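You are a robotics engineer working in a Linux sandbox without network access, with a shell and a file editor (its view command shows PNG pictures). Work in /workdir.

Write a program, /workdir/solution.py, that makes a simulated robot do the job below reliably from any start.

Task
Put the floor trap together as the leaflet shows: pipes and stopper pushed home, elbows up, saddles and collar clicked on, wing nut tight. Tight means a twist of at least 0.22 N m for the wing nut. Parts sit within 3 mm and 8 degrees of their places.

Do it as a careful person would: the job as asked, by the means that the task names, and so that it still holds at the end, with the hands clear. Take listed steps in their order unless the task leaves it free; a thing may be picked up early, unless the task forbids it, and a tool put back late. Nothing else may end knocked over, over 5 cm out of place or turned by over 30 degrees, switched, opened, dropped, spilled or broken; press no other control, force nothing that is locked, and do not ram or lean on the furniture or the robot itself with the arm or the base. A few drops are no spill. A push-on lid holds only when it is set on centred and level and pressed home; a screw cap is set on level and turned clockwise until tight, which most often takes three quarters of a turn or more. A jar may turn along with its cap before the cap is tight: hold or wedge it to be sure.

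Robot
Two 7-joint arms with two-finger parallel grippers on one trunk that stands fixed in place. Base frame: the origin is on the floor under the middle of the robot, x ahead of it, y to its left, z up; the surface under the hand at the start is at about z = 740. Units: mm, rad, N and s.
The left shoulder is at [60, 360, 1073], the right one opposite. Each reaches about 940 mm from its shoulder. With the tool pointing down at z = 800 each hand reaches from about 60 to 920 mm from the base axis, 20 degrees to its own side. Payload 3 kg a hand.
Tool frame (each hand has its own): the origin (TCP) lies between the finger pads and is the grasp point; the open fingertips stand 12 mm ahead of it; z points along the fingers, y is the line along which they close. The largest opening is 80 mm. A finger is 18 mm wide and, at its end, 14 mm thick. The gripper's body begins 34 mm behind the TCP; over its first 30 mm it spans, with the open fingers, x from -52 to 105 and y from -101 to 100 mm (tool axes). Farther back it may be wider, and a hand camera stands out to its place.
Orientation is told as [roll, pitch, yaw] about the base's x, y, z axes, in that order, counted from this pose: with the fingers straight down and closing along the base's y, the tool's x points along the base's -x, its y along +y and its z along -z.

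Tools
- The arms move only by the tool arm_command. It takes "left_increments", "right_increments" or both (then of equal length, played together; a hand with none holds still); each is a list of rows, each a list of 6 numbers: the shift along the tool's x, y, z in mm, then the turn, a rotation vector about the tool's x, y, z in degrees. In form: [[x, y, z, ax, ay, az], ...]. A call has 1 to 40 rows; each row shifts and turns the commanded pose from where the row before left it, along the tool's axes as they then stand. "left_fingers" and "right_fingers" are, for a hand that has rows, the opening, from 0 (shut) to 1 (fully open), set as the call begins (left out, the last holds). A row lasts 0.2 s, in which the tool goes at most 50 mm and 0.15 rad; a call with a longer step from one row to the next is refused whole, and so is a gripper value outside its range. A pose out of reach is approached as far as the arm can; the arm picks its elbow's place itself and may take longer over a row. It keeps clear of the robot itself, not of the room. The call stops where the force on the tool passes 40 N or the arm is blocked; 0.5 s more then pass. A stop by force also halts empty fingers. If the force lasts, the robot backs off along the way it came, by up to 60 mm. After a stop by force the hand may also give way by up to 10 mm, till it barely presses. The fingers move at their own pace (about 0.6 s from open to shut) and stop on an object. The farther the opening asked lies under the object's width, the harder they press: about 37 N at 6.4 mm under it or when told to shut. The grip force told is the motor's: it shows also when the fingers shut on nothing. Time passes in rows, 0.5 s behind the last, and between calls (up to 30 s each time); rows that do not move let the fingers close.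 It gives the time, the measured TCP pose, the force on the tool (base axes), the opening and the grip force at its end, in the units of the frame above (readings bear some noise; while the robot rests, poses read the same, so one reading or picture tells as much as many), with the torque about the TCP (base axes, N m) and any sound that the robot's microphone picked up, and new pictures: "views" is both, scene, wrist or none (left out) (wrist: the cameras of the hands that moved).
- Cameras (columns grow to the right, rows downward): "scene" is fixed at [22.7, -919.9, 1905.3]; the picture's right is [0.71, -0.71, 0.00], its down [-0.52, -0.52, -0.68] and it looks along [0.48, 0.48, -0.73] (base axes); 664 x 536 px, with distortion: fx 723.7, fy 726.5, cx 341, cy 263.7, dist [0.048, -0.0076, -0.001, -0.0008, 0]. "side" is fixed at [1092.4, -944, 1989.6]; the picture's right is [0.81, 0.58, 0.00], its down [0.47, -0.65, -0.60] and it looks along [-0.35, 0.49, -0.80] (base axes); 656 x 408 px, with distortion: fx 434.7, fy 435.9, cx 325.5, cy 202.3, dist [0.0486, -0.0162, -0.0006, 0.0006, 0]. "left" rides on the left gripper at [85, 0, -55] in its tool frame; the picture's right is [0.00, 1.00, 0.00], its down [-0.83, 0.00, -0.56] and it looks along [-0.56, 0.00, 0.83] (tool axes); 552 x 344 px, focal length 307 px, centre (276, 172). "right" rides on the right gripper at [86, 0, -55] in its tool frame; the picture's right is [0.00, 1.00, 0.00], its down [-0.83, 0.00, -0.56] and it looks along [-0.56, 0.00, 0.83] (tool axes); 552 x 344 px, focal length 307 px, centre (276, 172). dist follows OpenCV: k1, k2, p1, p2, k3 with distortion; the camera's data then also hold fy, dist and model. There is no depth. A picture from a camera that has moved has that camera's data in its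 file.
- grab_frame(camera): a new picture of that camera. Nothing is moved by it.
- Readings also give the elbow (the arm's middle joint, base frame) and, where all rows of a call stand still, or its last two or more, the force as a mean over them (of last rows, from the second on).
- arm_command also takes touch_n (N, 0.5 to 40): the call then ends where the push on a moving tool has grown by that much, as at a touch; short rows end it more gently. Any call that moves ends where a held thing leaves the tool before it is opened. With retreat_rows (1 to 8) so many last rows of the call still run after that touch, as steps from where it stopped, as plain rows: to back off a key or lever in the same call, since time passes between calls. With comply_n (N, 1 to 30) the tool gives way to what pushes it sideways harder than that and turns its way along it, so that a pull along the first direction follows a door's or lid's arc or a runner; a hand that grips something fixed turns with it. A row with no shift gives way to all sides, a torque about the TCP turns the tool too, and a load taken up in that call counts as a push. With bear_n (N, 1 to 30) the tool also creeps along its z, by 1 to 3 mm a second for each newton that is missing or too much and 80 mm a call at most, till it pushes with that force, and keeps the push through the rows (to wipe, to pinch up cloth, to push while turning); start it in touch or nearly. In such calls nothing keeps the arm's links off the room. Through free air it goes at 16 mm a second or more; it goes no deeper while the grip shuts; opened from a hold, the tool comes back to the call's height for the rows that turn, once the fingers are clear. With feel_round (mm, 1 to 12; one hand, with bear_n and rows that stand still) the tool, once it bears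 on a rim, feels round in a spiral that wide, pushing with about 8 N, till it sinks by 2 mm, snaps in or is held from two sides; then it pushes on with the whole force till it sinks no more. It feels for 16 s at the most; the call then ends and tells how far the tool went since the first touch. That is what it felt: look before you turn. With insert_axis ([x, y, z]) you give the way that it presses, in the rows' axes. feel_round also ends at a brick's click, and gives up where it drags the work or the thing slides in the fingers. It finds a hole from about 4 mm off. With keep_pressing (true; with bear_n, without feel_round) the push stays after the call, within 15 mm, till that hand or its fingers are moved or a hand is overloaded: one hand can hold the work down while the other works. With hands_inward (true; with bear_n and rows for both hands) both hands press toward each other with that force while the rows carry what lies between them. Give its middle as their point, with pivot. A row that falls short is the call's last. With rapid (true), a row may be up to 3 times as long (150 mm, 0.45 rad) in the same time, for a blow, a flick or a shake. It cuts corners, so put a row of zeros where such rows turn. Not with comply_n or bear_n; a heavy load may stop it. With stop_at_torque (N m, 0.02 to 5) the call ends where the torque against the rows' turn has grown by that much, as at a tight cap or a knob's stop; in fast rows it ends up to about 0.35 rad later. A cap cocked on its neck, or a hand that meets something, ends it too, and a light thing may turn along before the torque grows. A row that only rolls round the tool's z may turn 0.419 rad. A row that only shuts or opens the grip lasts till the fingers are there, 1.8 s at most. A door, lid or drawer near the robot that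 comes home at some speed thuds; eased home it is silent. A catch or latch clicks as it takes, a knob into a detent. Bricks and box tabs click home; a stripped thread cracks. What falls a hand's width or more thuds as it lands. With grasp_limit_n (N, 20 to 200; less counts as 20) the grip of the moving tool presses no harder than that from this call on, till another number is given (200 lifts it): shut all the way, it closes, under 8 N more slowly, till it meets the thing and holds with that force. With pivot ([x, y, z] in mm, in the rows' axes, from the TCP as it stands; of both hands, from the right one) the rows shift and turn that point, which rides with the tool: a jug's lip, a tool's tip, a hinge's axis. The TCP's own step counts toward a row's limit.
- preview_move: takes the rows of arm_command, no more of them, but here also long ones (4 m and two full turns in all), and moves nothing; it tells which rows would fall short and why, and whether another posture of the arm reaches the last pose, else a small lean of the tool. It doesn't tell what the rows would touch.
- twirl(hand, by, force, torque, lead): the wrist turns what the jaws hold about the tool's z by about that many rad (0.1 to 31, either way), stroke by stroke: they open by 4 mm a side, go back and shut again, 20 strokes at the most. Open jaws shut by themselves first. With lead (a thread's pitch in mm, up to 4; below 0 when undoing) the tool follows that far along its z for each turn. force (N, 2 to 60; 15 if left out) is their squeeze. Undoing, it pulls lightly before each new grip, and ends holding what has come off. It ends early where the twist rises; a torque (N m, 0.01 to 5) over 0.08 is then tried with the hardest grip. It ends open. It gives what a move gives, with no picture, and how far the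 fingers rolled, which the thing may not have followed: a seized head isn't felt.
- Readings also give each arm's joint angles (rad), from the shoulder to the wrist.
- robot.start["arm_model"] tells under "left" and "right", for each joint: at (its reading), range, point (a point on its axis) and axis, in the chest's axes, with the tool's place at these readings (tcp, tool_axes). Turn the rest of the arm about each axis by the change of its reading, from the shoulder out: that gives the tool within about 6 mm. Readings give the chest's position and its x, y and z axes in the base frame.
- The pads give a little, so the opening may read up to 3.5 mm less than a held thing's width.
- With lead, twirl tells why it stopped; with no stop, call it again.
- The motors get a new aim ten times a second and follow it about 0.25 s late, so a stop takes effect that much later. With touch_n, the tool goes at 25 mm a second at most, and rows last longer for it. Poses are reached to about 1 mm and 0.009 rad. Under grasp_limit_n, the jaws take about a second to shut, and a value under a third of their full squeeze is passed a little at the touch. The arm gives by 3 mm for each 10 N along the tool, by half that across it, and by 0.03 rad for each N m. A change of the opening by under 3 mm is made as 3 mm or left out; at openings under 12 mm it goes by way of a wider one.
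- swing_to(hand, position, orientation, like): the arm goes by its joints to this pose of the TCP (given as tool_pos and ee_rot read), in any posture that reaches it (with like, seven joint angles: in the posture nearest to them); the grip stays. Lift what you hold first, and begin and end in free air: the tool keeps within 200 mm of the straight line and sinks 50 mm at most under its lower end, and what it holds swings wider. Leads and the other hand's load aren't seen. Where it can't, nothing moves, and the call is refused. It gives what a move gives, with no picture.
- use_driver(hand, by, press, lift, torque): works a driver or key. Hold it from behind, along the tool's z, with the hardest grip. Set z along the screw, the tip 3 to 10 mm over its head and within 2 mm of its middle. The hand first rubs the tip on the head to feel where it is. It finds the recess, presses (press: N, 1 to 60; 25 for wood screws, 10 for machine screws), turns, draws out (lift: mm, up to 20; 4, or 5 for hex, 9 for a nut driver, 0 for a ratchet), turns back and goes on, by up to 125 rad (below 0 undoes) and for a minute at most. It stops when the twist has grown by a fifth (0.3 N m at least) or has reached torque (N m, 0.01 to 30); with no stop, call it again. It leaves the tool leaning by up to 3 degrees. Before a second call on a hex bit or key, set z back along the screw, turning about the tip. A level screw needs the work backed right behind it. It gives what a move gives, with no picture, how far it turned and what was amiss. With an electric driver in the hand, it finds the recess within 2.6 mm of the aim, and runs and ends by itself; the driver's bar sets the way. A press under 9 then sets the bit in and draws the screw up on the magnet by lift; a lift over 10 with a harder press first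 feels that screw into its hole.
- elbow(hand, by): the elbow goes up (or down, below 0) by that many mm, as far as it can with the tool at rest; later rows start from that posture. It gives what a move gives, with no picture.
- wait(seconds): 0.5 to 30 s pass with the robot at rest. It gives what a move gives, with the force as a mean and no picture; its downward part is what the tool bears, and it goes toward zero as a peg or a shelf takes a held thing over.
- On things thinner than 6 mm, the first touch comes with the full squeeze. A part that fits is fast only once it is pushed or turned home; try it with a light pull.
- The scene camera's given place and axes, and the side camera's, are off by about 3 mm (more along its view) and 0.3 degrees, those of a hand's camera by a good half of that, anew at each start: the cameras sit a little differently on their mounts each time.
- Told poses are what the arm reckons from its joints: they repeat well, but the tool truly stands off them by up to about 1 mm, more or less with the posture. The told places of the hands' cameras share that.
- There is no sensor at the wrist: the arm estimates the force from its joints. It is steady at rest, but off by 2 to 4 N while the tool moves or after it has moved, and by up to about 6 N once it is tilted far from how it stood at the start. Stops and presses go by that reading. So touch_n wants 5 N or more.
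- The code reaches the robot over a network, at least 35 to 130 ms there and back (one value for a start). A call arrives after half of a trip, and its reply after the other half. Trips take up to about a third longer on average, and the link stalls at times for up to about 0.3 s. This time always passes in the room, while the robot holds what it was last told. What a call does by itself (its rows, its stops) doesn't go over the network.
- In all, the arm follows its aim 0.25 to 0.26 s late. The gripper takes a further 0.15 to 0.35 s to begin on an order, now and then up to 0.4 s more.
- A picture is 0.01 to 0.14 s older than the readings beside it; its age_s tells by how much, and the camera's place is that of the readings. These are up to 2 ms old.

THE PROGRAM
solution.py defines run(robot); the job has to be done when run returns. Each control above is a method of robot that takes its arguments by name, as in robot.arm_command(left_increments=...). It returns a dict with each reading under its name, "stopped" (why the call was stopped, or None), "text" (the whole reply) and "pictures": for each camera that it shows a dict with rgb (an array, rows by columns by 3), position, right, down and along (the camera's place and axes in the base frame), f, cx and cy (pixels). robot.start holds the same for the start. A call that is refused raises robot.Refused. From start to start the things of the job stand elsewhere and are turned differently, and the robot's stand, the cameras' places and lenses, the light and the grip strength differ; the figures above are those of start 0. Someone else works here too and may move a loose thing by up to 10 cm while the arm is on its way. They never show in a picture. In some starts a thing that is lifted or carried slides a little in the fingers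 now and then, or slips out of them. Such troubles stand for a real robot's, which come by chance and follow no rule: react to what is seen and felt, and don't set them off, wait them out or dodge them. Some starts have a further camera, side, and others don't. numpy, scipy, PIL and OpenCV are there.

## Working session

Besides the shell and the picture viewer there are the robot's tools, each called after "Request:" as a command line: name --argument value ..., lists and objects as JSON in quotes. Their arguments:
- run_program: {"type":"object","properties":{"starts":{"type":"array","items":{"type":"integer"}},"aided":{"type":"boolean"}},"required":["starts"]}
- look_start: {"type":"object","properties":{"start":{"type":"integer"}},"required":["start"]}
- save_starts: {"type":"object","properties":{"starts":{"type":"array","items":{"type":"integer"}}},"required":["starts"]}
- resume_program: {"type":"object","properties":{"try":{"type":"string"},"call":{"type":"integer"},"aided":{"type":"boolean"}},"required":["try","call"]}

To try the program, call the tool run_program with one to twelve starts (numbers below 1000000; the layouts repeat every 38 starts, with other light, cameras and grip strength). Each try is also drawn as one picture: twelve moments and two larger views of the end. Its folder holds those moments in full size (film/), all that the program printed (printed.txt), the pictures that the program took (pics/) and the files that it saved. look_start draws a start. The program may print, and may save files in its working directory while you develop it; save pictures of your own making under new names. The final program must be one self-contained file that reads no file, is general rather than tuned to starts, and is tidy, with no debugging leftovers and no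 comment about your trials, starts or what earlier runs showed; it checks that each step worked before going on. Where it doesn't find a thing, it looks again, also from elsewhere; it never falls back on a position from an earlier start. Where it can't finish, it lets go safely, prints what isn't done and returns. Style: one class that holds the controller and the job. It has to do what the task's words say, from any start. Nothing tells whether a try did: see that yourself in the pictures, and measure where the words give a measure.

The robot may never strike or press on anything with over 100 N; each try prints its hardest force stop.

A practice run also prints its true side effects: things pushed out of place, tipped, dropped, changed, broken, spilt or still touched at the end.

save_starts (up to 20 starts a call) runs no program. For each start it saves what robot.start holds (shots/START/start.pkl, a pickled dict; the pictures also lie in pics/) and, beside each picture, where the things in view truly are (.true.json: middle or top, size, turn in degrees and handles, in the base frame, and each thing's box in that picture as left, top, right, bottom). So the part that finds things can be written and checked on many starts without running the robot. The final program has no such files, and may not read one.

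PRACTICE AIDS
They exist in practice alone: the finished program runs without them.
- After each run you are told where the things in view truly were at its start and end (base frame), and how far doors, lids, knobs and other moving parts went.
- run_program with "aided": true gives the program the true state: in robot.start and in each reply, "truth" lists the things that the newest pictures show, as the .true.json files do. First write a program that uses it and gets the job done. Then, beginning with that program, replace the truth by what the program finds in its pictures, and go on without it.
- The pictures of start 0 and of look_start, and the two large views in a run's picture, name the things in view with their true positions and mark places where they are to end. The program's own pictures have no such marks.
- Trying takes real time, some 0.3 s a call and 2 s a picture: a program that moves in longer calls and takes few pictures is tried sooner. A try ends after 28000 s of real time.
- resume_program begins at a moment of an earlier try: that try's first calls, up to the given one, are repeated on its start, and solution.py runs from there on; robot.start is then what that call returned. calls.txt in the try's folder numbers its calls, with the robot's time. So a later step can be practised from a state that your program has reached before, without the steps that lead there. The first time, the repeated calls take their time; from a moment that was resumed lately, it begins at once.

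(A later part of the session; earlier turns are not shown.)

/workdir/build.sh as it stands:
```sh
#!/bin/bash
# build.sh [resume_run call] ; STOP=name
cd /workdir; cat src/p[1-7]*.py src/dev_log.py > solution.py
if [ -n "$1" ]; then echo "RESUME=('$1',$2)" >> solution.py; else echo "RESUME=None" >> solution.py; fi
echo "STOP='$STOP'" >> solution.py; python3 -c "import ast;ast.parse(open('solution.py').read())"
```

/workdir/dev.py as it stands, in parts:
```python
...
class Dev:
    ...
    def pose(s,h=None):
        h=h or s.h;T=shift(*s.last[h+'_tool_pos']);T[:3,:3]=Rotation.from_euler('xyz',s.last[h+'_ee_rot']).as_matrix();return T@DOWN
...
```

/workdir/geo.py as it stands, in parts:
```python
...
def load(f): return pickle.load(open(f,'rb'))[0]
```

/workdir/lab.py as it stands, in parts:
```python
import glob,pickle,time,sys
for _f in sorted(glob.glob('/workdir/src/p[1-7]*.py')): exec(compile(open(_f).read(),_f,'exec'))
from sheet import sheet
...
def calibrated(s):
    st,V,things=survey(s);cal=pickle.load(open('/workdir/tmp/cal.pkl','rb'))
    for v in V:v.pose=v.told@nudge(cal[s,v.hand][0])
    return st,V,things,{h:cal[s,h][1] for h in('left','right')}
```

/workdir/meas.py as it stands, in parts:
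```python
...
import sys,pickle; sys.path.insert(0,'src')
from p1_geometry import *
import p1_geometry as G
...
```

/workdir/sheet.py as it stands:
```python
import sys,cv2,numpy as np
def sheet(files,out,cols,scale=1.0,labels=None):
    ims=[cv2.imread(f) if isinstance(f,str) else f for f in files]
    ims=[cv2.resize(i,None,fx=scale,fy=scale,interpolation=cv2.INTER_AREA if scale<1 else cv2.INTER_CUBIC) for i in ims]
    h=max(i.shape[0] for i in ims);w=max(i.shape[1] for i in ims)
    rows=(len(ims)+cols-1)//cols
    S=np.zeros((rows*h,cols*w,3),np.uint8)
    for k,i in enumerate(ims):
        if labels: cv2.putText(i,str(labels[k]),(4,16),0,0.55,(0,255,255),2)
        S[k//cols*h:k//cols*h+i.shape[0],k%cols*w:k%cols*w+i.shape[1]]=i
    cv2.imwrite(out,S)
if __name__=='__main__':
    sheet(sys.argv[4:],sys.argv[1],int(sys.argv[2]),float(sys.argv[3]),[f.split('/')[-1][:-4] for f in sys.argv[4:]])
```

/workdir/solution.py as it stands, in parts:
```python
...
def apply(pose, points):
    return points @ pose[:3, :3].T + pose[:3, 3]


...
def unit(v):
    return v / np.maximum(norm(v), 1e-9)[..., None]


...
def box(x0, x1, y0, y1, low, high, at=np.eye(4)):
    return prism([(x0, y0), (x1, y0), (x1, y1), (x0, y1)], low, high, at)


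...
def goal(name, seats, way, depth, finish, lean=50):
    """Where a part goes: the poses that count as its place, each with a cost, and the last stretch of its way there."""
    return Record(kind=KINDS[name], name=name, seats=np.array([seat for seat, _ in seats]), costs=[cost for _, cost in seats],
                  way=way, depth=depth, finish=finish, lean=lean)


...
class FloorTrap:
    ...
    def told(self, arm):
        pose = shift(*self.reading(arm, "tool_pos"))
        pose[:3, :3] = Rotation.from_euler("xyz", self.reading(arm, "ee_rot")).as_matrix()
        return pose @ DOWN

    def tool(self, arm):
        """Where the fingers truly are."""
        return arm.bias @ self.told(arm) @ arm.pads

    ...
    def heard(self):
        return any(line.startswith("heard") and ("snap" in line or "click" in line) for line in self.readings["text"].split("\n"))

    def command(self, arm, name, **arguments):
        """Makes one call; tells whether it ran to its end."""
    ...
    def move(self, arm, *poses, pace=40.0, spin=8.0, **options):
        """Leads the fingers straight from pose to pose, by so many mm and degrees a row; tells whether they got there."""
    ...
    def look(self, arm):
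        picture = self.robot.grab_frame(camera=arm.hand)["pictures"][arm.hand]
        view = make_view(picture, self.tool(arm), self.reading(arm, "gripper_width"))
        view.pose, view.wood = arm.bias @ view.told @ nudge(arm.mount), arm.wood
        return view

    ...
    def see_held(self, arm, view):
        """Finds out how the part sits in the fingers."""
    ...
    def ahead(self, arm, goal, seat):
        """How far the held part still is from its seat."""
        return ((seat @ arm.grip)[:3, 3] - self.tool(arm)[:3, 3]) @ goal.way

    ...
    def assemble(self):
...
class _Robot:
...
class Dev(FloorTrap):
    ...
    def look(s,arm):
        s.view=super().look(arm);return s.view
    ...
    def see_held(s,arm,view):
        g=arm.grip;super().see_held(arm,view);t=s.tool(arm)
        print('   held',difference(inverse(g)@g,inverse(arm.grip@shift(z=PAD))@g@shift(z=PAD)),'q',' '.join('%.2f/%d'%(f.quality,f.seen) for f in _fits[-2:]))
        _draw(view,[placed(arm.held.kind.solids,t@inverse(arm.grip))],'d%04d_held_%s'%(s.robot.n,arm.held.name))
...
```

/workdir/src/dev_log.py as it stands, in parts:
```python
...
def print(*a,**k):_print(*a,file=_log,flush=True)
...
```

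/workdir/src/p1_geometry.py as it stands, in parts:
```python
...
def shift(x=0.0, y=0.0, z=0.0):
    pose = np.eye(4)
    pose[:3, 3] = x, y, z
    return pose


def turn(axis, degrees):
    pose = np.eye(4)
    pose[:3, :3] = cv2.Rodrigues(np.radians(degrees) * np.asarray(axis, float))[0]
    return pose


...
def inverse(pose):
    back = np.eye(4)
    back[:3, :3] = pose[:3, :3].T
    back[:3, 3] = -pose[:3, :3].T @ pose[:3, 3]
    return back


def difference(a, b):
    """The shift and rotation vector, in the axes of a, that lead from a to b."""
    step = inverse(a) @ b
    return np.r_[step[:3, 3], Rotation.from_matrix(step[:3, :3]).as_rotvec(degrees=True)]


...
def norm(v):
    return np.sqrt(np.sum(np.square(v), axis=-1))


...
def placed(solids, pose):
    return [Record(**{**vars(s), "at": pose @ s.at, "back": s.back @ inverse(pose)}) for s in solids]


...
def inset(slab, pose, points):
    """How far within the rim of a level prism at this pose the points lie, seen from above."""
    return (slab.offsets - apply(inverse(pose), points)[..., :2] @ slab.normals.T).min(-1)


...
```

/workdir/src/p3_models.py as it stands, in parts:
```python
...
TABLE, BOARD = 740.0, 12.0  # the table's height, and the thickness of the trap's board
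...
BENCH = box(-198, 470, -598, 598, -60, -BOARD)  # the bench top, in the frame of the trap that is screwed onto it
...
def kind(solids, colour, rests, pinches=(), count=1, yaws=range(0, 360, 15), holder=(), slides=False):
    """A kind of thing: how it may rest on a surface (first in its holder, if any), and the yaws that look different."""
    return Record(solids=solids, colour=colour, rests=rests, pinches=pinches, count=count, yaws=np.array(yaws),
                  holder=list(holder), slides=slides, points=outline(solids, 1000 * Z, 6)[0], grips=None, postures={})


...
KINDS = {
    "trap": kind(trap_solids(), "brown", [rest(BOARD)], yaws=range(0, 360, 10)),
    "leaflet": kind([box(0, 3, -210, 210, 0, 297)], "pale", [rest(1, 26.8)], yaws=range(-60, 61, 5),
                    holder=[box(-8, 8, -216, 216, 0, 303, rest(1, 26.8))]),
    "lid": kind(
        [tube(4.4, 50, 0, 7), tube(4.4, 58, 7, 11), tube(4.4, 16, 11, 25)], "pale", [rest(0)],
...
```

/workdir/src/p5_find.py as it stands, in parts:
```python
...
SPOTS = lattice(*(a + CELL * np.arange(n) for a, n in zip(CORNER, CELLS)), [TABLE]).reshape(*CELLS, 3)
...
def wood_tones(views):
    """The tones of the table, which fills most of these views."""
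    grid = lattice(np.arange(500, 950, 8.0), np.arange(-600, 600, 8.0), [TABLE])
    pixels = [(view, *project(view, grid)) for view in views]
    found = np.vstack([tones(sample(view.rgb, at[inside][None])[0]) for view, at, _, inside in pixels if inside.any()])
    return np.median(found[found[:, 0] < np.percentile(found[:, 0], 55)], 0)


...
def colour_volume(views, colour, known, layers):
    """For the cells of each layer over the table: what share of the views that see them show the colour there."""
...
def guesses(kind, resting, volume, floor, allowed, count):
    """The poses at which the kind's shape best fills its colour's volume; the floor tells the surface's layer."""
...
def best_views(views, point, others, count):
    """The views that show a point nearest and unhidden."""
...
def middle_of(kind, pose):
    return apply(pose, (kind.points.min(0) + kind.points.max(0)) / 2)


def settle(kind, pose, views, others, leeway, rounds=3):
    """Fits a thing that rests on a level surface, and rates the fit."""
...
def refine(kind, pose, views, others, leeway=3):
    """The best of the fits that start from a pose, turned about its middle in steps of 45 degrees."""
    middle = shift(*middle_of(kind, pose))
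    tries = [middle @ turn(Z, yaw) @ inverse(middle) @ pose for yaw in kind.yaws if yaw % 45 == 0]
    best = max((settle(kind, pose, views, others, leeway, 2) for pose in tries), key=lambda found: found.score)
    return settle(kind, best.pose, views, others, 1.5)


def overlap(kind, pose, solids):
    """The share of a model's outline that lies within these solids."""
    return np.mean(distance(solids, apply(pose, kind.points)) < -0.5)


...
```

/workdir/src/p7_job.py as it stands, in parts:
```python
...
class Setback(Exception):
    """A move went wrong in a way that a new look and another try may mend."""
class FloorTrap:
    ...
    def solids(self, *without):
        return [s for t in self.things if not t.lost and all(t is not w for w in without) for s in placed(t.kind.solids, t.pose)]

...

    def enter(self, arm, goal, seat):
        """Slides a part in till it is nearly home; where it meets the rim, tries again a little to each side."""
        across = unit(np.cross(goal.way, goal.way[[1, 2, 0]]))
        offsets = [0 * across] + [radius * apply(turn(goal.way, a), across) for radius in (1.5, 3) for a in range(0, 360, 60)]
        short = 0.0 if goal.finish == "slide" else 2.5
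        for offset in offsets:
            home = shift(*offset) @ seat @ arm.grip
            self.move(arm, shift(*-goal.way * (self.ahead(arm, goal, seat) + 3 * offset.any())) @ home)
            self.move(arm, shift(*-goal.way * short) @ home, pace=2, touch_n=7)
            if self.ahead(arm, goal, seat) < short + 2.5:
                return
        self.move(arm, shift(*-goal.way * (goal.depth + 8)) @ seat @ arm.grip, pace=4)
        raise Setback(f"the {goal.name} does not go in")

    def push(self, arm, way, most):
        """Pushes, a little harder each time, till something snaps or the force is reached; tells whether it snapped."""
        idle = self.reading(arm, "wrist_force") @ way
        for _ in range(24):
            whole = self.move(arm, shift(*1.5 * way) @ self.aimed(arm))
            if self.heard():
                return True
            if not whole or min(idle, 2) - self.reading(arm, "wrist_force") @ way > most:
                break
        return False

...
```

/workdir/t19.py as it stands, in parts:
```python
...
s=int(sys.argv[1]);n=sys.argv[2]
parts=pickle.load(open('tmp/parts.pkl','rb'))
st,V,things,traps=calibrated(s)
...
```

```bash
cd /workdir; export OMP_NUM_THREADS=1; cat > sub.py <<'E'
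def sub(f,a,b):
    f='/workdir/src/'+{1:'p1_geometry',2:'p2_arm',3:'p3_models',4:'p4_vision',5:'p5_find',6:'p6_plan',7:'p7_job',0:'dev_log'}[f]+'.py'
    s=open(f).read();assert s.count(a)==1,(f,s.count(a),a);open(f,'w').write(s.replace(a,b))
E
python3 - <<'E'
from sub import sub
sub(5,'''    fits = sorted((settle(kind, pose, views, known, leeway, 2) for pose in tries), key=lambda found: -found.score)
''','''    for _ in range(2):
        fits = sorted((settle(kind, pose, views, known, leeway, 2) for pose in tries), key=lambda found: -found.score)
        tries = [found.pose for found in fits if overlap(kind, found.pose, known) < 0.1][:1 + 3 * count]
''')
E
(python3 t7.py 0 1 10 12 > tmp/a.txt &  python3 t7.py 17 21 24 28 > tmp/b.txt; wait); cat tmp/a.txt tmp/b.txt | sed 's/0\.[0-9]*\/\([01]\)/\1/g; s/np.float64//'
```

```text
0 trap 0.34 ((1.0), 1) 3s | lea 0.97 | lid 1.03 (0.14 | bra 0.81 0.80 0.75 (0.27 | out 0.98 | sto 0.90 | col 0.83 (0.16 | baf 0.69 (0.05 | bun 0.90 0.87 0.84 | sad 0.73 0.68 0.49!877.3,79 (0.45 | nut 0.86 (0.35 t 48
1 trap 0.49 ((0.6), 0) 3s | lea 0.80!100.7,0 (0.65 | lid 1.23 (0.17 | bra 0.85 0.84 0.82 (0.21 | out 1.09 | sto 0.98 | col 0.96 (0.17 | baf 0.76 | bun 0.97 0.90 0.87!3.7,0 | sad 0.82 0.81 0.81 (0.29 | nut 0.86 (0.33 t 50
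10 trap 0.43 ((1.2), 0) 3s | lea 0.83 (0.20 | lid 1.17 (0.13 | bra 0.82 0.80 0.77 (0.27 | out 1.02!3.7,0 | sto 0.90 | col 0.93 (0.12 | baf 0.75 (0.31 | bun 0.97 0.87!2.9,3 0.86 (0.17 | sad 0.85 0.85 0.60 (0.15 | nut 0.78 (0.30 t 51
12 trap 0.38 ((1.9), 0) 3s | lea 0.90!4.0,0 (0.12 | lid 1.22 (0.16 | bra 0.82 0.77 0.73 | out 1.01 | sto 0.94 | col 0.78 (0.13 | baf 0.68 | bun 0.90 0.87 0.81 | sad 0.91 0.83 0.73 (0.51 | nut 0.84 (0.26 t 49
17 trap 0.41 ((1.9), 0) 3s | lea 1.15 (0.67 | lid 0.89 (0.14 | bra 0.89 0.87 0.86 (0.28 | out 1.09 | sto 0.90 | col 0.79 (0.21 | baf 0.67 | bun 0.94 0.91 0.82 | sad 0.75 0.71 0.67 (0.58 | nut 0.64 (0.20 t 51
21 trap 0.35 ((5.1), 1) 3s | lea 0.79!6.6,0 (0.42 | lid 1.03 (0.14 | bra 0.82 0.81!3.7,0 0.78!3.8,0 | out 0.98!3.8,0 | sto 0.96!3.5,0 | col 0.81 (0.26 | baf 0.64 | bun 0.91 0.92 0.75!3.0,22 | sad 0.69 0.67 0.64 (0.42 | nut 0.62 (0.21 t 50
24 trap 0.52 ((0.3), 0) 3s | lea 1.14 (0.81 | lid 1.14 (0.12 | bra 0.92 0.85 0.84 (0.28 | out 1.06 | sto 0.92 (0.26 | col 0.95 (0.20 | baf 0.86 | bun 0.91 0.86 0.91 | sad 0.90 0.89 0.81 (0.58 | nut 0.94 (0.25 t 52
28 trap 0.48 ((1.4), 0) 3s | lea 0.91!12.5,0 (0.79 | lid 1.10 (0.14 | bra 0.68 0.67 0.67 (0.25 | out 0.89 | sto 0.72 | col 0.88 (0.13 | baf 0.75 (0.22 | bun 0.94 0.88 0.88 | sad 0.87 0.87 0.79 (0.37 | nut 0.88 (0.32 t 49
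```

```bash
cd /workdir; export OMP_NUM_THREADS=1; cat > t20.py <<'E'
from lab import *
s=int(sys.argv[1]);n=sys.argv[2]
parts=pickle.load(open('tmp/parts.pkl','rb'))
st,V,things,traps=calibrated(s)
for h in('left','right'):
    w=wood_tones([v for v in V if v.hand==h and v.tag[0]=='s'])
    for v in V:
        if v.hand==h:v.wood=w
trap=traps['right']
for v in V:v.pose=trap@inverse(traps[v.hand])@v.pose
known=placed(KINDS['trap'].solids,trap)[1:]
order=list(KINDS)
for m,P in parts[s]:
    if m!='trap' and order.index(m)<order.index(n):known+=placed(KINDS[m].solids,P)
T=[P for m,P in parts[s] if m==n];k=KINDS[n]
vol=colour_volume(V,k.colour,known,16)
def e(P):return min((np.r_[difference(Q,P)[[0,1,2,5]],i] for i,Q in enumerate(T)),key=lambda d:norm(d[:3])).round()
floor=2*(inset(KINDS['trap'].solids[0],trap,SPOTS)>0);allowed=inset(BENCH,trap,SPOTS)>0
G=sorted([g for r in k.rests for g in guesses(k,r,vol,floor,allowed,3+4*k.count)],key=lambda g:-g[0])[:5+5*k.count]
for sc,P in G:
    L=4 if k.pinches else 15;f=settle(k,P,V,known,L,2);g=settle(k,f.pose,V,known,L,2);print('%.2f'%sc,e(P),'->',e(f.pose),'%.2f %.2f %d'%(f.quality,f.score,f.seen),'%.2f'%overlap(k,f.pose,known),'->',e(g.pose),'%.2f'%g.score)
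for P in T:f=settle(k,P,V,known,2);print(e(f.pose),f.quality,f.score,f.seen)
E
python3 t20.py 1 leaflet; python3 t20.py 28 leaflet; python3 t20.py 0 saddle
```

```text
0.32 [ 18. -18.   9.  -5.   0.] -> [11. -4.  5. -0.  0.] 0.64 0.86 319 0.00 -> [ 1. -8.  0.  0.  0.] 0.67
0.31 [ 22. -22.  11.   9.   0.] -> [ 5. -6.  2.  0.  0.] 0.57 0.94 315 0.00 -> [ 1. -8.  0.  0.  0.] 0.64
0.31 [ 59. 249.  30. -23.   0.] -> [ 49. 297.  25. -27.   0.] 0.28 0.29 393 0.00 -> [ 52. 304.  27. -27.   0.] 0.26
0.30 [ 26.  70.  13. -14.   0.] -> [ 5. 26.  3.  0.  0.] 0.60 0.99 301 0.00 -> [ 1. -8.  0.  0.  0.] 0.64
0.30 [ 44.  78.  22. -18.   0.] -> [ 31. 102.  16.  -9.   0.] 0.22 0.24 244 0.00 -> [  5. 101.   3.   0.   0.] 0.75
0.30 [ 66. 149.  33. -49.   0.] -> [ 48. 170.  24. -48.   0.] 0.07 0.09 265 0.00 -> [ 70. 143.  36. -52.   0.] 0.08
0.29 [ 73. 129.  37. -49.   0.] -> [ 62. 110.  31. -51.   0.] 0.08 0.10 276 0.00 -> [ 40. 100.  20. -53.   0.] 0.09
[ 1. -0.  0.  0.  0.] 0.49210070853962407 0.516329369249002 327.0
0.34 [ 12. -20.   6.  -4.   0.] -> [  1. -13.   0.   0.   0.] 0.44 0.87 268 0.00 -> [  1. -13.   0.   0.   0.] 0.86
0.32 [ 76.  69.  38. -26.   0.] -> [ 49. 108.  25. -21.   0.] 0.19 0.14 282 0.00 -> [ 19. 107.  10. -16.   0.] 0.24
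0.31 [ 43.  68.  22. -26.   0.] -> [ 44.  98.  22. -21.   0.] 0.20 0.22 305 0.00 -> [ 18. 107.   9. -16.   0.] 0.25
0.30 [ 15. -12.   8.   9.   0.] -> [ 1. -1.  0.  2.  0.] 0.42 0.70 263 0.00 -> [1. 4. 0. 0. 0.] 0.86
0.30 [-10.  80.  -5.   5.   0.] -> [  0. 101.   0.  -0.   0.] 0.45 0.72 351 0.00 -> [  0. 101.   0.  -0.   0.] 0.71
0.30 [11. 68.  6. -9.  0.] -> [  1. 101.   1.  -0.   0.] 0.39 0.64 375 0.00 -> [  0. 101.   0.  -0.   0.] 0.71
0.30 [ 80. -39.  40.  -4.   0.] -> [  4. -51.   2.   3.   0.] 0.27 0.42 275 0.00 -> [  1. -14.   0.   0.   0.] 0.87
[ 1. -0.  0.  0.  0.] 0.4364575599668999 0.8552441054170564 262.0
0.58 [-0.  2.  1.  0.  2.] -> [-0. -0.  0.  0.  2.] 0.50 0.68 346 0.00 -> [-0. -0.  0.  0.  2.] 0.68
0.46 [ 0.  3. -1.  0.  0.] -> [-0.  0.  0.  0.  0.] 0.49 0.72 155 0.00 -> [-0.  0.  0.  0.  0.] 0.72
0.40 [-0. -1.  0.  0.  1.] -> [ 0. -0. -0.  0.  1.] 0.46 0.67 265 0.00 -> [ 0. -0. -0. -0.  1.] 0.67
0.40 [ -0. -18.  21.  -2.   2.] -> [ -0. -20.  25.  -2.   2.] 0.13 0.21 316 0.00 -> [ -0. -19.  24.  -2.   2.] 0.23
0.40 [-1. 18. 33.  2.  2.] -> [-1. 21. 29.  2.  2.] 0.15 0.21 356 0.00 -> [-0. 20. 28.  2.  2.] 0.21
0.36 [   8.    2.   15. -122.    0.] -> [   8.    9.   14. -120.    0.] 0.12 0.16 133 0.00 -> [   8.    7.   14. -120.    0.] 0.12
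0.34 [  0. -15. -11.  -1.   2.] -> [  0. -12.  -3.  -1.   2.] 0.12 0.12 325 0.00 -> [  0. -11.  -3.  -1.   2.] 0.12
0.33 [   8.    1.   15. -121.    2.] -> [   8.    7.   17. -119.    2.] 0.13 0.17 311 0.00 -> [   8.    7.   16. -119.    2.] 0.17
0.33 [ -1. -20.  44.  -2.   2.] -> [ -1. -17.  45.  -2.   2.] 0.09 0.12 334 0.00 -> [ -1. -19.  39.  -2.   2.] 0.16
0.32 [ -1. -44.  37.  -1.   2.] -> [ -1. -43.  38.  -1.   2.] 0.12 0.15 324 0.00 -> [ -1. -43.  38.  -1.   2.] 0.14
0.32 [  0.  11. -12.   1.   2.] -> [ 0. 17. -8.  1.  2.] 0.08 0.12 349 0.00 -> [ 0. 18. -5.  1.  2.] 0.11
0.32 [-0. 21. 21.  2.  0.] -> [-0. 20. 21.  2.  0.] 0.15 0.21 176 0.00 -> [-0. 20. 23.  2.  0.] 0.21
0.32 [ -1. -34.  64.  -3.   2.] -> [ -1. -38.  64.  -3.   2.] 0.10 0.11 303 0.00 -> [ -1. -38.  59.   3.   2.] 0.18
0.31 [-1. 29. 65. -3.  2.] -> [-1. 27. 59. -3.  2.] 0.10 0.10 346 0.00 -> [-1. 30. 58. -3.  2.] 0.10
0.31 [ -0. -21.  23.  -2.   1.] -> [ -0. -15.  22.  -2.   1.] 0.21 0.28 264 0.00 -> [ -0. -15.  22.  -2.   1.] 0.27
0.31 [ 8.  1. 15. -5.  2.] -> [  8.  -2.  19. -10.   2.] 0.11 0.17 312 0.00 -> [  8.  -4.  20. -17.   2.] 0.17
0.31 [ -0. -81.   6.  -1.   2.] -> [ -0. -76.  12.  -2.   2.] 0.09 0.10 300 0.00 -> [ -0. -76.  13.  -2.   2.] 0.11
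0.31 [ -1. -76.  33.  -2.   2.] -> [ -0. -75.  27.  -2.   2.] 0.04 0.05 284 0.00 -> [ -0. -76.  26.  -2.   2.] 0.07
0.30 [  8.  17.  27. -94.   2.] -> [  8.  19.  25. -92.   2.] 0.11 0.17 290 0.00 -> [  8.  16.  25. -94.   2.] 0.15
0.30 [ 8. -8. 34. 96.  0.] -> [  8. -14.  35.  97.   0.] 0.12 0.15 134 0.00 -> [  8. -13.  35.  98.   0.] 0.15
[-0.  0.  0.  0.  0.] 0.49664332915832027 0.7242953733629106 154.80583333333334
[ 0. -0. -0. -0.  1.] 0.46184083501976664 0.6713388216836426 265.4397619047619
[-0. -0.  0.  0.  2.] 0.501378077476807 0.6802822443471688 345.09583333333336
```

```bash
cd /workdir; export OMP_NUM_THREADS=1; python3 - <<'E'
from sub import sub
sub(5,'''    for _ in range(2):
        fits = sorted((settle(kind, pose, views, known, leeway, 2) for pose in tries), key=lambda found: -found.score)
        tries = [found.pose for found in fits if overlap(kind, found.pose, known) < 0.1][:1 + 3 * count]
''','''    fits = []
    for _ in range(2):
        fits = sorted(fits + [settle(kind, pose, views, known, leeway, 2) for pose in tries], key=lambda found: -found.score)
        tries = [found.pose for found in fits[:1 + 2 * count]]
''')
sub(5,'''places.append(refine(kind, found.pose, views, known) if kind.pinches else settle(kind, found.pose, views, known, 6))''','''places.append(refine(kind, found.pose, views, known))''')
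sub(5,'''    views = best_views(views, np.minimum(middle, (np.inf, np.inf, TABLE + 50)), others, 4)
''','''    ends = [middle] if kind.pinches else [middle + side * kind.points[:, 1].max() * pose[:3, 1] for side in (-0.9, 0.9)]
    views = [view for end in ends for view in best_views(views, np.minimum(end, (np.inf, np.inf, TABLE + 50)), others, 4)]
''')
sub(5,'''def refine(kind, pose, views, others, leeway=3):
    """The best of the fits that start from a pose, turned about its middle in steps of 45 degrees."""
    middle = shift(*middle_of(kind, pose))
    tries = [middle @ turn(Z, yaw) @ inverse(middle) @ pose for yaw in kind.yaws if yaw % 45 == 0]
''','''def refine(kind, pose, views, others):
    """The best of the fits that start from a pose, with a part turned about its middle, or a large thing moved sideways."""
    middle = shift(*middle_of(kind, pose))
    if kind.pinches:
        tries, leeway = [middle @ turn(Z, yaw) @ inverse(middle) @ pose for yaw in kind.yaws if yaw % 45 == 0], 3
    else:
        tries, leeway = [pose @ shift(y=y) for y in range(-120, 121, 24)], 6
''')
E
(python3 t7.py 0 1 10 12 > tmp/a.txt &  python3 t7.py 17 21 24 28 > tmp/b.txt; wait); cat tmp/a.txt tmp/b.txt | sed 's/0\.[0-9]*\/\([01]\)/\1/g; s/np.float64//'
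```

```text
0 trap 0.34 ((5.0), 0) 8s | lea 0.97 (0.97 | lid 1.03 (0.14 | bra 0.81 0.80 0.75 (0.27 | out 0.98 (0.37 | sto 0.90 (0.22 | col 0.83 (0.16 | baf 0.69 (0.05 | bun 0.90 0.87 0.84 | sad 0.73 0.68 0.67 (0.51 | nut 0.86 (0.35 t 56
1 trap 0.53 ((4.6), 0) 7s | lea 0.77!17.0,0 (0.89 | lid 1.23 (0.18 | bra 0.82 0.85 0.84 (0.21 | out 1.09 | sto 0.98 | col 0.96 (0.16 | baf 0.76 | bun 0.97 0.90 0.87!3.7,0 | sad 0.82 0.81 0.81 (0.29 | nut 0.86 (0.33 t 57
10 trap 0.47 ((1.2), 0) 7s | lea 1.00 (1.00 | lid 1.17 (0.15 | bra 0.82 0.80 0.77 (0.27 | out 1.02!3.7,0 (0.31 | sto 0.90 | col 0.93 (0.12 | baf 0.75 (0.27 | bun 0.97 0.87!2.9,3 0.86 (0.16 | sad 0.85 0.85 0.60 (0.18 | nut 0.77 (0.25 t 58
12 trap 0.35 ((2.0), 0) 8s | lea 0.95 (0.50 | lid 1.22 (0.15 | bra 0.82 0.77 0.73 (0.19 | out 1.01 (0.32 | sto 0.94 | col 0.78 (0.12 | baf 0.68 (0.12 | bun 0.90 0.87 0.81 | sad 0.91 0.83 0.73 (0.52 | nut 0.84 (0.28 t 57
17 trap 0.44 ((2.1), 0) 7s | lea 1.15 (1.15 | lid 0.89 (0.13 | bra 0.89 0.87 0.86 (0.28 | out 1.09 (0.33 | sto 0.90 (0.20 | col 0.79 (0.13 | baf 0.67 (0.25 | bun 0.94 0.91 0.82 (0.18 | sad 0.75 0.71 0.67 (0.58 | nut 0.64 (0.25 t 59
21 trap 0.37 ((5.2), 1) 7s | lea 0.96 (0.96 | lid 1.03 (0.14 | bra 0.82 0.81!3.7,0 0.78!3.8,0 (0.19 | out 0.98!3.8,0 (0.18 | sto 0.96!3.5,0 | col 0.81 (0.26 | baf 0.64 (0.18 | bun 0.91 0.92 0.76!3.0,22 | sad 0.70 0.67 0.64 (0.42 | nut 0.62 (0.21 t 55
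24 trap 0.46 ((0.4), 0) 7s | lea 1.21 (1.21 | lid 1.14 (0.12 | bra 0.92 0.85 0.84 (0.28 | out 1.06 (0.21 | sto 0.92 (0.27 | col 0.95 (0.20 | baf 0.86 (0.32 | bun 0.91 0.86 0.92 | sad 0.90 0.89 0.81 (0.58 | nut 0.94 (0.22 t 57
28 trap 0.46 ((1.2), 0) 7s | lea 0.88!9.2,0 (0.88 | lid 1.10 (0.14 | bra 0.67 0.67 0.67 (0.21 | out 0.89 (0.38 | sto 0.72 (0.26 | col 0.88 (0.13 | baf 0.75 (0.20 | bun 0.94 0.88 0.88 | sad 0.87 0.87 0.79 (0.43 | nut 0.88 (0.32 t 56
```

```bash
cd /workdir; export OMP_NUM_THREADS=1; python3 - <<'E'
from sub import sub
sub(3,'holder=[box(-8, 8, -216, 216, 0, 303','holder=[box(-8, 8, -228, 228, 0, 303')
sub(7,'''        found = fits[int(fits[1].quality > fits[0].quality + 0.08)]
''','''        found = fits[int(fits[1].quality * fits[1].seen > 1.25 * fits[0].quality * fits[0].seen + 4)]
''')
E
cat > src/dev_feel.py <<'E'
class Feel(Dev):
    def enter(s,arm,goal,seat):
        s.cur=goal,seat;s.robot.tag='feel';across=unit(np.cross(goal.way,goal.way[[1,2,0]]))
        for r,a in ((0,0),(1.5,0),(1.5,120),(1.5,240),(3,60),(3,180),(3,300),(0,0)):
            off=r*apply(turn(goal.way,a),across)
            if goal.name=='branch':off[2]=abs(off[2])
            home=shift(*off)@seat@arm.grip;print('offset',off,home[:3,3])
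            s.move(arm,shift(*-goal.way*(goal.depth+6))@home)
            s.move(arm,shift(*-goal.way*2.5)@home,pace=2,touch_n=10);print('  ahead %.1f'%s.ahead(arm,goal,seat))
            if s.ahead(arm,goal,seat)>goal.depth/2:
                s.command(arm,'arm_command',**{arm.hand+'_increments':[[0.]*6]*3},bear_n=8,feel_round=4,insert_axis=(goal.way@s.told(arm)[:3,:3]).round(3).tolist())
                arm.aim=s.told(arm);print('  after feel ahead %.1f'%s.ahead(arm,goal,seat),difference(seat@arm.grip,s.tool(arm)),repr([l for l in s.readings['text'].split('\n') if 'feel' in l or 'felt' in l or 'touch' in l]))
            if s.heard():break
            s.move(arm,shift(*-goal.way*(goal.depth+6-s.ahead(arm,goal,seat)))@s.tool(arm),pace=4)
            s.see_held(arm,s.look(arm))
        else:s.move(arm,shift(*-goal.way*2.5)@home,pace=2,touch_n=10)
        s.robot.tag=''
def run(robot):
    d=Feel(_Robot(robot))
    try:d.assemble()
    except SystemError:pass
    except Exception:print(traceback.format_exc());raise
E
STOP=stopper ./build.sh 016_start0 173; cat src/dev_feel.py >> solution.py
```

```text
(no output)
```

Request:
resume_program --try "016_start0" --call 173

```text
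start 0: the program ran to its end; ended at 496 s after 64 calls; force stops 0; side effects: none; picture: runs/020_start0/film.png
truly, at the start (base frame, mm): test bung middle [559.0, 162.0, 756.0], turned 79.0 degrees; test bung middle [852.0, 9.0, 756.0], turned -167.0 degrees; test bung middle [668.0, 167.0, 756.0], turned -107.0 degrees; siphon baffle middle [782.0, -355.0, 787.0], turned -90.0 degrees; sealing lid middle [676.0, -575.0, 752.0], turned 77.0 degrees; inlet branch middle [571.0, 292.0, 777.0], turned 179.0 degrees; pipe saddle middle [548.0, -542.0, 748.0], turned -84.0 degrees; inlet branch middle [653.0, 303.0, 777.0], turned 173.0 degrees; pipe saddle middle [807.0, -554.0, 748.0], turned 20.0 degrees; inlet branch middle [730.0, 283.0, 777.0], turned -178.0 degrees; pipe saddle middle [860.0, -169.0, 748.0], turned 36.0 degrees; blanking stopper middle [832.0, 193.0, 763.0], turned 178.0 degrees; outlet pipe middle [818.0, 295.0, 772.0], turned -180.0 degrees; riser collar middle [939.0, -485.0, 759.0], turned 171.0 degrees; wing nut middle [564.0, -389.0, 750.0], turned 14.0 degrees
truly, at the end (base frame, mm): test bung middle [620.0, 202.0, 757.0], turned -41.0 degrees; test bung middle [668.0, 167.0, 756.0], turned -107.0 degrees; siphon baffle middle [719.0, -80.0, 830.0], turned 90.0 degrees; sealing lid middle [676.0, -575.0, 752.0], turned 77.0 degrees; inlet branch middle [571.0, 292.0, 777.0], turned 179.0 degrees; pipe saddle middle [548.0, -542.0, 748.0], turned -84.0 degrees; inlet branch middle [653.0, 303.0, 777.0], turned 173.0 degrees; pipe saddle middle [807.0, -554.0, 748.0], turned 20.0 degrees; inlet branch middle [730.0, 283.0, 777.0], turned -178.0 degrees; pipe saddle middle [860.0, -169.0, 748.0], turned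 36.0 degrees; blanking stopper middle [832.0, 193.0, 763.0], turned 178.0 degrees; outlet pipe middle [804.0, -80.0, 814.0], turned 90.0 degrees; riser collar middle [939.0, -485.0, 759.0], turned 171.0 degrees; wing nut middle [564.0, -389.0, 750.0], turned 14.0 degrees; leaflet middle [1028.0, -122.0, 873.0], turned -91.0 degrees
```

```bash
cd /workdir; cut -c1-260 runs/020_start0/log.txt
```

```text
#173 t381 TAKE outlet r [ 600. -220.  779.] cost 2.3 w50 lean 13>14 sw [0. 0.] home
   seen [-1.   5.9  0.4] q0.57 w 48.6
   held [-1.4 -0.5  0.6  0.  -0.5 -0.3] q 0.74/278 0.75/278
   seat [-0.2 -0.4 -0.2] q0.61/98
   held [ 0.3 -0.   0.2 -0.   0.1  0.1] q 0.76/278 0.76/278
   seat [ 0.1 -0.5 -0.4] q0.60/98
offset [-0. -0. -0.] [816.4 -82.4 818.4]
   #193 feel r [847.1 -82.6 817.7] F[ 1 -1 -1] T0.01 w48.6  
   #194 feel r [818.2 -81.8 817.9] F[ 1  3 -1] T-0.07 w48.6  
  ahead 2.7
   #195 feel r [847.7 -81.8 817.8] F[ 0 -1 -2] T-0.06 w48.6  
   held [-0.2  0.2  0.2 -0.   0.8  0.1] q 0.76/282 0.76/282
offset [-0.  -1.5 -0. ] [816.6 -83.8 818.7]
   #197 feel r [847.6 -83.6 818.8] F[ 0  0 -2] T-0.05 w48.6  
   #198 feel r [839.3 -83.3 818.1] F[ 0  1 -2] T-0.28 w48.6 row 6 (right): F changed by as much as was asked; the commanded pose now lies on the row's line, as far along  
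  ahead 23.5
   #199 feel r [816.7 -81.5 817.8] F[ 1  0 -1] T-0.09 w48.6 row 3 (right): it sank and bears again, or is held from two sides the right tool went since the first touch: [-21.8, 1.4, -0.7]
  after feel ahead 0.9 [ 0.8 -0.7  0.7 -0.1 -0.  -0.1] ['the right tool went since the first touch: [-21.8, 1.4, -0.7]']
   #200 feel r [847.3 -82.  817.5] F[ 0  0 -1] T0.01 w48.6  
   held [ 0.3 -0.1 -0.6  0.   0.2  0.1] q 0.76/282 0.76/282
offset [0.  0.7 1.3] [816.4 -81.5 819.3]
   #202 feel r [847.4 -82.1 818.9] F[ 1  0 -1] T-0.01 w48.6  
   #203 feel r [817.9 -81.5 818.9] F[1 0 0] T-0.01 w48.6  
  ahead 2.3
   #204 feel r [846.5 -81.9 819.3] F[ 0  0 -1] T-0.11 w48.6  
   held [ 0.2  0.1  0.6 -0.   1.   0.1] q 0.75/276 0.76/278
offset [ 0.   0.8 -1.3] [816.2 -81.5 817.2]
   #206 feel r [846.8 -82.  816.9] F[ 0 -1 -2] T0.01 w48.6  
   #207 feel r [817.3 -81.3 817.4] F[0 1 0] T-0.11 w48.6  
  ahead 2.0
   #208 feel r [846.7 -81.4 817.7] F[0 0 0] T0.03 w48.6  
   held [-0.4  0.  -0.4 -0.  -0.1  0. ] q 0.77/277 0.77/277
offset [-0.  -1.5  2.6] [816.7 -83.7 820.8]
   #210 feel r [847.5 -83.8 820.9] F[ 1  1 -2] T0.08 w48.6  
   #211 feel r [840.2 -83.3 819.7] F[ 0  1 -4] T-0.08 w48.6 row 6 (right): F changed by as much as was asked; the commanded pose now lies on the row's line, as far along  
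  ahead 24.4
   #212 feel r [816.6 -81.5 817.7] F[ 1  0 -1] T-0.08 w48.6 row 3 (right): it sank and bears again, or is held from two sides the right tool went since the first touch: [-23.9, 1.8, -2.3]
  after feel ahead 0.8 [ 0.7 -0.6  0.3  0.2  0.2  0. ] ['the right tool went since the first touch: [-23.9, 1.8, -2.3]']
   #213 feel r [846.6 -81.5 817.8] F[ 0 -1 -2] T-0.01 w48.5  
   held [-0.2 -0.1  0.1 -0.   0.3  0.1] q 0.76/275 0.76/275
offset [0. 3. 0.] [816.8 -79.3 818.3]
   #215 feel r [847.5 -79.  819.4] F[ 0  0 -2] T-0.06 w48.5  
   #216 feel r [818.2 -80.9 818.3] F[ 2 -3 -3] T0.02 w48.5  
  ahead 2.2
   #217 feel r [847.1 -81.2 818.8] F[-1  0 -2] T0.11 w48.5  
   held [ 0.3 -0.1  0.   0.   0.5 -0.1] q 0.77/275 0.77/275
offset [-0.  -1.5 -2.6] [816.6 -83.9 815.6]
   #219 feel r [847.6 -83.7 816.5] F[-1  0 -2] T-0.02 w48.5  
   #220 feel r [839.3 -83.  816.9] F[1 3 0] T-0.10 w48.5 row 6 (right): F changed by as much as was asked; the commanded pose now lies on the row's line, as far along  
  ahead 23.6
   #221 feel r [816.6 -81.7 817.9] F[2 0 0] T-0.09 w48.5 row 3 (right): it sank and bears again, or is held from two sides the right tool went since the first touch: [-22.0, 1.3, 0.4]
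  after feel ahead 0.9 [ 0.8 -0.7  0.1  0.3  0.5  0. ] ['the right tool went since the first touch: [-22.0, 1.3, 0.4]']
   #222 feel r [846.8 -82.1 818.1] F[0 0 0] T-0.03 w48.5  
   held [-0.   0.1 -0.1 -0.   0.2  0.1] q 0.76/272 0.76/272
offset [-0. -0. -0.] [816.6 -82.4 818.2]
   #224 feel r [847.6 -82.5 818. ] F[ 1  2 -1] T-0.06 w48.5  
   #225 feel r [818.2 -81.9 818.2] F[ 1  3 -2] T-0.21 w48.5  
  ahead 2.4
   #226 feel r [847.  -82.2 818.2] F[ 0  0 -2] T0.03 w48.5  
   held [ 0.1 -0.1  0.1  0.   0.4 -0. ] q 0.77/269 0.77/268
   #228 feel r [817.9 -82.  818.3] F[ 1  4 -1] T-0.01 w48.5  
   #233 arm_command r [815.2 -81.1 818. ] F[19  7 -5] T-0.06 w48.5  heard: snap
   push True calls 5 F [19.   7.  -5.2] ahead -0.6
   verify [-0.3  0.6  0.1  0.   0.2  0.1] q0.75/184
```

```bash
cd /workdir; export OMP_NUM_THREADS=1; python3 - <<'E'
from sub import sub
s=open('src/p7_job.py').read();a=s.index('    def enter(');b=s.index('    def push(')
sub(7,s[a:b],'''    def enter(self, arm, goal, seat):
        """Slides a part in till it is nearly home; where it meets the rim, feels round for the way in."""
        short = 0.0 if goal.finish == "slide" else 2.5
        self.move(arm, shift(*-goal.way * short) @ seat @ arm.grip, pace=2, touch_n=10)
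        if self.ahead(arm, goal, seat) > 4.5 and not self.heard():
            self.command(arm, "arm_command", **{f"{arm.hand}_increments": [[0.0] * 6] * 3}, bear_n=8, feel_round=4,
                         insert_axis=(goal.way @ self.told(arm)[:3, :3]).tolist())
            arm.aim = self.told(arm)
        if self.ahead(arm, goal, seat) > min(goal.depth / 2, 7) and not self.heard():
            self.move(arm, shift(*-goal.way * (goal.depth + 8 - self.ahead(arm, goal, seat))) @ self.tool(arm), pace=4)
            raise Setback(f"the {goal.name} does not go in")

''')
E
./build.sh 016_start0 237
```

```text
(no output)
```

Request:
resume_program --try "016_start0" --call 237

```text
start 0: the program ran to its end; ended at 1511 s after 584 calls; force stops 3, the hardest at 42 N; side effects: none; picture: runs/021_start0/film.png
truly, at the start (base frame, mm): test bung middle [559.0, 162.0, 756.0], turned 79.0 degrees; test bung middle [852.0, 9.0, 756.0], turned -167.0 degrees; test bung middle [668.0, 167.0, 756.0], turned -107.0 degrees; siphon baffle middle [782.0, -355.0, 787.0], turned -90.0 degrees; sealing lid middle [676.0, -575.0, 752.0], turned 77.0 degrees; inlet branch middle [571.0, 292.0, 777.0], turned 179.0 degrees; pipe saddle middle [548.0, -542.0, 748.0], turned -84.0 degrees; inlet branch middle [653.0, 303.0, 777.0], turned 173.0 degrees; pipe saddle middle [807.0, -554.0, 748.0], turned 20.0 degrees; inlet branch middle [730.0, 283.0, 777.0], turned -178.0 degrees; pipe saddle middle [860.0, -169.0, 748.0], turned 36.0 degrees; blanking stopper middle [832.0, 193.0, 763.0], turned 178.0 degrees; outlet pipe middle [818.0, 295.0, 772.0], turned -180.0 degrees; riser collar middle [939.0, -485.0, 759.0], turned 171.0 degrees; wing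 nut middle [564.0, -389.0, 750.0], turned 14.0 degrees
truly, at the end (base frame, mm): test bung middle [569.0, -172.0, 831.0], turned -91.0 degrees; test bung middle [744.0, 68.0, 831.0], turned 90.0 degrees; test bung middle [744.0, -228.0, 832.0], turned 90.0 degrees; siphon baffle middle [719.0, -80.0, 830.0], turned 90.0 degrees; sealing lid middle [696.0, -80.0, 892.0], turned 134.0 degrees; inlet branch middle [598.0, -150.0, 791.0], turned -54.0 degrees; pipe saddle middle [612.0, -141.0, 784.0], turned -144.0 degrees; inlet branch middle [732.0, 34.0, 791.0], turned 162.0 degrees; pipe saddle middle [727.0, 18.0, 784.0], turned 71.0 degrees; inlet branch middle [732.0, -194.0, 791.0], turned 18.0 degrees; pipe saddle middle [727.0, -178.0, 784.0], turned -72.0 degrees; blanking stopper middle [630.0, -33.0, 777.0], turned -126.0 degrees; outlet pipe middle [804.0, -80.0, 814.0], turned 90.0 degrees; riser collar middle [695.0, -80.0, 868.0], turned -93.0 degrees; wing nut middle [695.0, -80.0, 915.0], turned 81.0 degrees
```

```bash
cd /workdir; grep -v " enter \| screw " runs/021_start0/log.txt | cut -c1-140 | sed 's/row [0-9]* ([a-z]*): F changed.*/TOUCH/' | grep -v "^   seat\|^   seen" | head -150
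```

```text
#237 t488 TAKE branch l [729. 283. 776.] cost 6.4 w40 lean 13>13 sw [0. 0.] [567.  79. 777.]
   held [ 0. -0. -0.  0.  0.  0.] q 0.24/221 0.20/286
   #251 arm_command l [615.1  53.6 777.3] F[-2 -1  1] T-0.19 w39.0 TOUCH
#254 t519 TAKE branch r [600.  60. 788.] cost 1.1 w47 lean 3>0 sw [0. 0.] home
   held [-0.7  0.4  0.4 -0.  -0.9 -0.1] q 0.79/112 0.80/116
   held [-0.1  0.2  0.4 -0.1 -0.   0.1] q 0.80/126 0.82/121
   ahead 2.5
   #285 arm_command r [ 743.4 -228.2  799.6] F[ 10 -18  -5] T0.27 w47.2  heard: snap
   push True calls 10 F [  9.5 -18.3  -5. ] ahead -1.2
   verify [-0.8 -0.3 -0.  -0.   0.  -0. ] q0.65/188
#289 t574 TAKE branch l [652. 302. 776.] cost 2.0 w47 lean 3>0 sw [0. 0.] home
   held [ 2.6  1.7  1.8 -0.4 -0.   0.4] q 0.69/128 0.72/130
   held [ 0.   0.3 -0.   0.1 -0.1  0.1] q 0.78/130 0.78/129
   ahead 2.8
   #318 arm_command l [742.7  66.2 800. ] F[ 4 13 -1] T0.16 w47.2  heard: snap
   push True calls 9 F [ 4.2 12.7 -1.1] ahead -1.8
   verify [-0.7  0.3 -0.   0.5 -0.1  0.2] q0.53/193
#322 t621 TAKE branch l [570. 291. 776.] cost 1.1 w47 lean 3>0 sw [0. 0.] home
   held [-0.7 -1.  -0.2  0.8 -1.1  0. ] q 0.69/126 0.70/124
   held [ 0.2 -0.2  0.1  0.   0.2  0.4] q 0.77/126 0.78/124
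   ahead 2.4
   #350 arm_command l [ 568.1 -172.1  799.5] F[-21 -12   0] T0.41 w47.2  heard: snap
   push True calls 11 F [-20.7 -11.6  -0.4] ahead -1.2
   verify [-0.5  0.5 -0.2 -0.  -0.   0. ] q0.63/189
#354 t664 TAKE saddle r [ 860. -169.  748.] cost 17.2 w16 lean 14>14 sw [0. 0.] [ 611. -440.  748.]
   held [-0.9  0.1  1.1  0.2  0.3  0.3] q 0.74/177 0.74/177
   #371 arm_command r [ 619.3 -472.   756.7] F[ 0  1 -1] T0.08 w14.4 TOUCH
#374 t707 TAKE saddle r [ 640. -440.  748.] cost 11.8 w28 lean 26>65 sw [0. 0.] [ 840. -440.  740.]
   held [ 0.6 -0.   0.6 -0.   0.4  0.1] q 0.59/38 0.85/36
   #391 arm_command r [ 831.4 -444.7  796.8] F[ 0  0 -1] T-0.29 w27.0 TOUCH
#394 t754 TAKE saddle r [ 840. -440.  769.] cost 0.8 w28 lean 10>10 sw [0. 0.] home
   held [-1.1  0.5  0.5 -0.2 -0.3  0.5] q 0.53/227 0.53/230
   held [-0.3 -0.1  0.4  0.1 -0.8 -0.1] q 0.40/222 0.40/222
   ahead 2.5
   #419 arm_command r [ 727.3 -178.7  814.8] F[-7 -4 13] T0.04 w27.0  heard: snap
   push True calls 7 F [-6.7 -4.2 12.8] ahead -0.5
   verify [ 1.3  0.1 -1.1  0.2 -0.3  0.4] q0.54/133
#423 t798 TAKE saddle r [ 806. -554.  748.] cost 16.7 w28 lean 4>4 sw [0. 0.] [605.  46. 760.]
   held [-1.4  0.   1.3 -0.1  0.1  0.3] q 0.71/352 0.71/352
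#442 t835 TAKE saddle l [580.  60. 760.] cost 11.8 w28 lean 26>65 sw [0. 0.] [580. 400. 740.]
   held [-0.8  0.  -2.1 -0.  -0.2  0. ] q 0.70/50 0.90/34
   #460 arm_command l [589.7 400.8 799. ] F[-3 -1  0] T0.03 w27.0 TOUCH
#463 t878 TAKE saddle l [580. 400. 769.] cost 0.8 w28 lean 10>10 sw [0. 0.] home
   held [-1.1  1.7  0.3 -1.2 -0.6 -0.5] q 0.48/216 0.47/215
   held [-0.2  0.4 -0.5 -0.   0.1 -0.2] q 0.42/226 0.44/230
   ahead 1.8
   #487 arm_command l [728.2  20.9 814.5] F[-7  2 13] T-0.06 w27.0  heard: snap
   push True calls 7 F [-6.7  1.8 13. ] ahead 0.6
   verify [ 0.5  0.1 -0.3  0.6 -0.2 -0.2] q0.47/111
#491 t921 TAKE saddle r [ 548. -543.  748.] cost 11.8 w28 lean 26>65 sw [0. 0.] [ 580. -480.  740.]
   held [ 1.3  0.   1.6 -0.   0.2  0. ] q 0.62/36 0.88/35
   #510 arm_command r [ 591.3 -480.2  796.9] F[-3 -2 -3] T0.20 w27.0 TOUCH
#513 t965 TAKE saddle r [ 580. -480.  769.] cost 0.8 w28 lean 10>10 sw [0. 0.] home
   held [ 0.2  0.1  0.9 -0.1  0.1  0.1] q 0.61/233 0.61/233
   held [ 0.5  0.  -0.1  0.1 -0.9 -0.4] q 0.47/230 0.47/227
   ahead 1.7
   #537 arm_command r [ 613.  -140.1  815. ] F[-6 -3 17] T0.30 w27.0  heard: snap
   push True calls 7 F [-6.  -2.8 17.1] ahead -0.3
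   verify [ 0.3  0.4 -0.3  0.2 -0.1  0.2] q0.52/133
#541 t1012 TAKE bung r [668. 167. 756.] cost 0.9 w12 lean 10>10 sw [0. 0.] home
   held [-1.1 -0.6 -0.3  0.2 -1.   0.4] q 0.63/146 0.64/143
   held [ 0.2 -0.1 -0.1 -0.1  0.1  0.3] q 0.61/142 0.63/145
   ahead 0.2
   #571 arm_command r [ 744.  -227.6  848.5] F[-4 -3  2] T0.15 w11.2 row 1 (right): F passed its limit at 40 N (the readings are from after 
   push False calls 12 F [-3.8 -2.9  2. ] ahead 0.0
   verify [ 0.9 -0.1  0.  -0.4  0.2  0.6] q0.69/116
The bung may not be fast.
#575 t1069 TAKE bung l [620. 200. 756.] cost 0.6 w12 lean 0>0 sw [0. 0.] home
Trying again: the bung lies otherwise than was thought.
#585 t1090 TAKE bung l [619. 201. 756.] cost 0.6 w12 lean 0>0 sw [0. 0.] home
   held [ 1.9 -1.  -0.1  0.  -1.3 -0.3] q 0.57/139 0.57/141
   held [ 0.2  0.  -0.3 -0.   0.1  0.2] q 0.58/140 0.59/142
   ahead 2.6
   #621 arm_command l [744.4  68.1 845. ] F[-6  1  2] T-0.10 w11.4 row 1 (left): F passed its limit at 42 N (the readings are from after the
   push False calls 17 F [-6.2  0.7  2.5] ahead -0.2
   verify [ 1.1  0.4  0.5 -0.8 -0.3  0.4] q0.58/121
The bung may not be fast.
#625 t1152 TAKE bung l [559. 161. 756.] cost 0.6 w12 lean 0>0 sw [0. 0.] home
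   held [-0.5  1.7 -0.1 -0.4 -1.   0.2] q 0.54/142 0.56/134
   held [-0.1  0.1  0.2 -0.1  0.5 -0.5] q 0.60/148 0.61/144
   ahead 1.6
   #657 arm_command l [ 569.5 -170.8  845.3] F[-8  4  5] T-0.18 w11.4 row 1 (left): F passed its limit at 42 N (the readings are from after 
   push False calls 14 F [-8.   3.7  5.1] ahead -0.1
   verify [-0.3  1.3  0.6 -0.1  0.  -0.8] q0.51/112
The bung may not be fast.
#661 t1213 TAKE collar r [ 939. -485.  759.] cost 4.2 w10 lean 30>30 sw [0. 0.] home
   held [-0.8  0.1  1.1 -0.5  0.1  0.5] q 0.74/218 0.74/226
   held [-0.3 -0.3  0.1 -0.1 -0.   0.1] q 0.73/218 0.73/214
   ahead 2.1
   push False calls 5 F [-3.7 -1.3  8.7] ahead -0.5
   verify [ 0.1  0.5  1.4 -0.  -0.3 -0. ] q0.66/247
   #698 arm_command r [704.8 -72.3 898.9] F[-1 -2  9] T0.14 w79.5  heard: snap
   push True calls 4 F [-1.  -2.1  8.8] 
#699 t1277 TAKE lid r [ 676. -575.  752.] cost 0.7 w32 lean 0>0 sw [0. 0.] home
   held [ 0.9 -0.7  0.5 -0.1 -0.2 -0. ] q 0.67/259 0.67/257
   held [-0.   0.1 -0.2 -0.1  0.2  0. ] q 0.68/257 0.68/256
   ahead 2.4
   push False calls 4 F [-1.  -1.6  5. ] ahead 0.0
   verify [-0.1 -0.4  0.2 -0.   0.   0. ] q0.72/244
#726 t1326 TAKE nut r [ 564. -390.  750.] cost 0.1 w18 lean 0>0 sw [0. 0.] home
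   held [ 0.4 -0.8  1.1 -0.  -0.  -0.2] q 0.66/93 0.66/89
   held [-0.1 -0.2 -0.6  0.  -0.   0.1] q 0.69/95 0.69/93
   ahead 2.2
   push False calls 5 F [-2.  -2.8  6.3] ahead -0.7
   verify [ 0.4 -0.2 -0.6 -0.2 -0.1 -0.2] q0.24/79
The floor trap is put together.
#821 t1511 end pics 80 cpu 31
```

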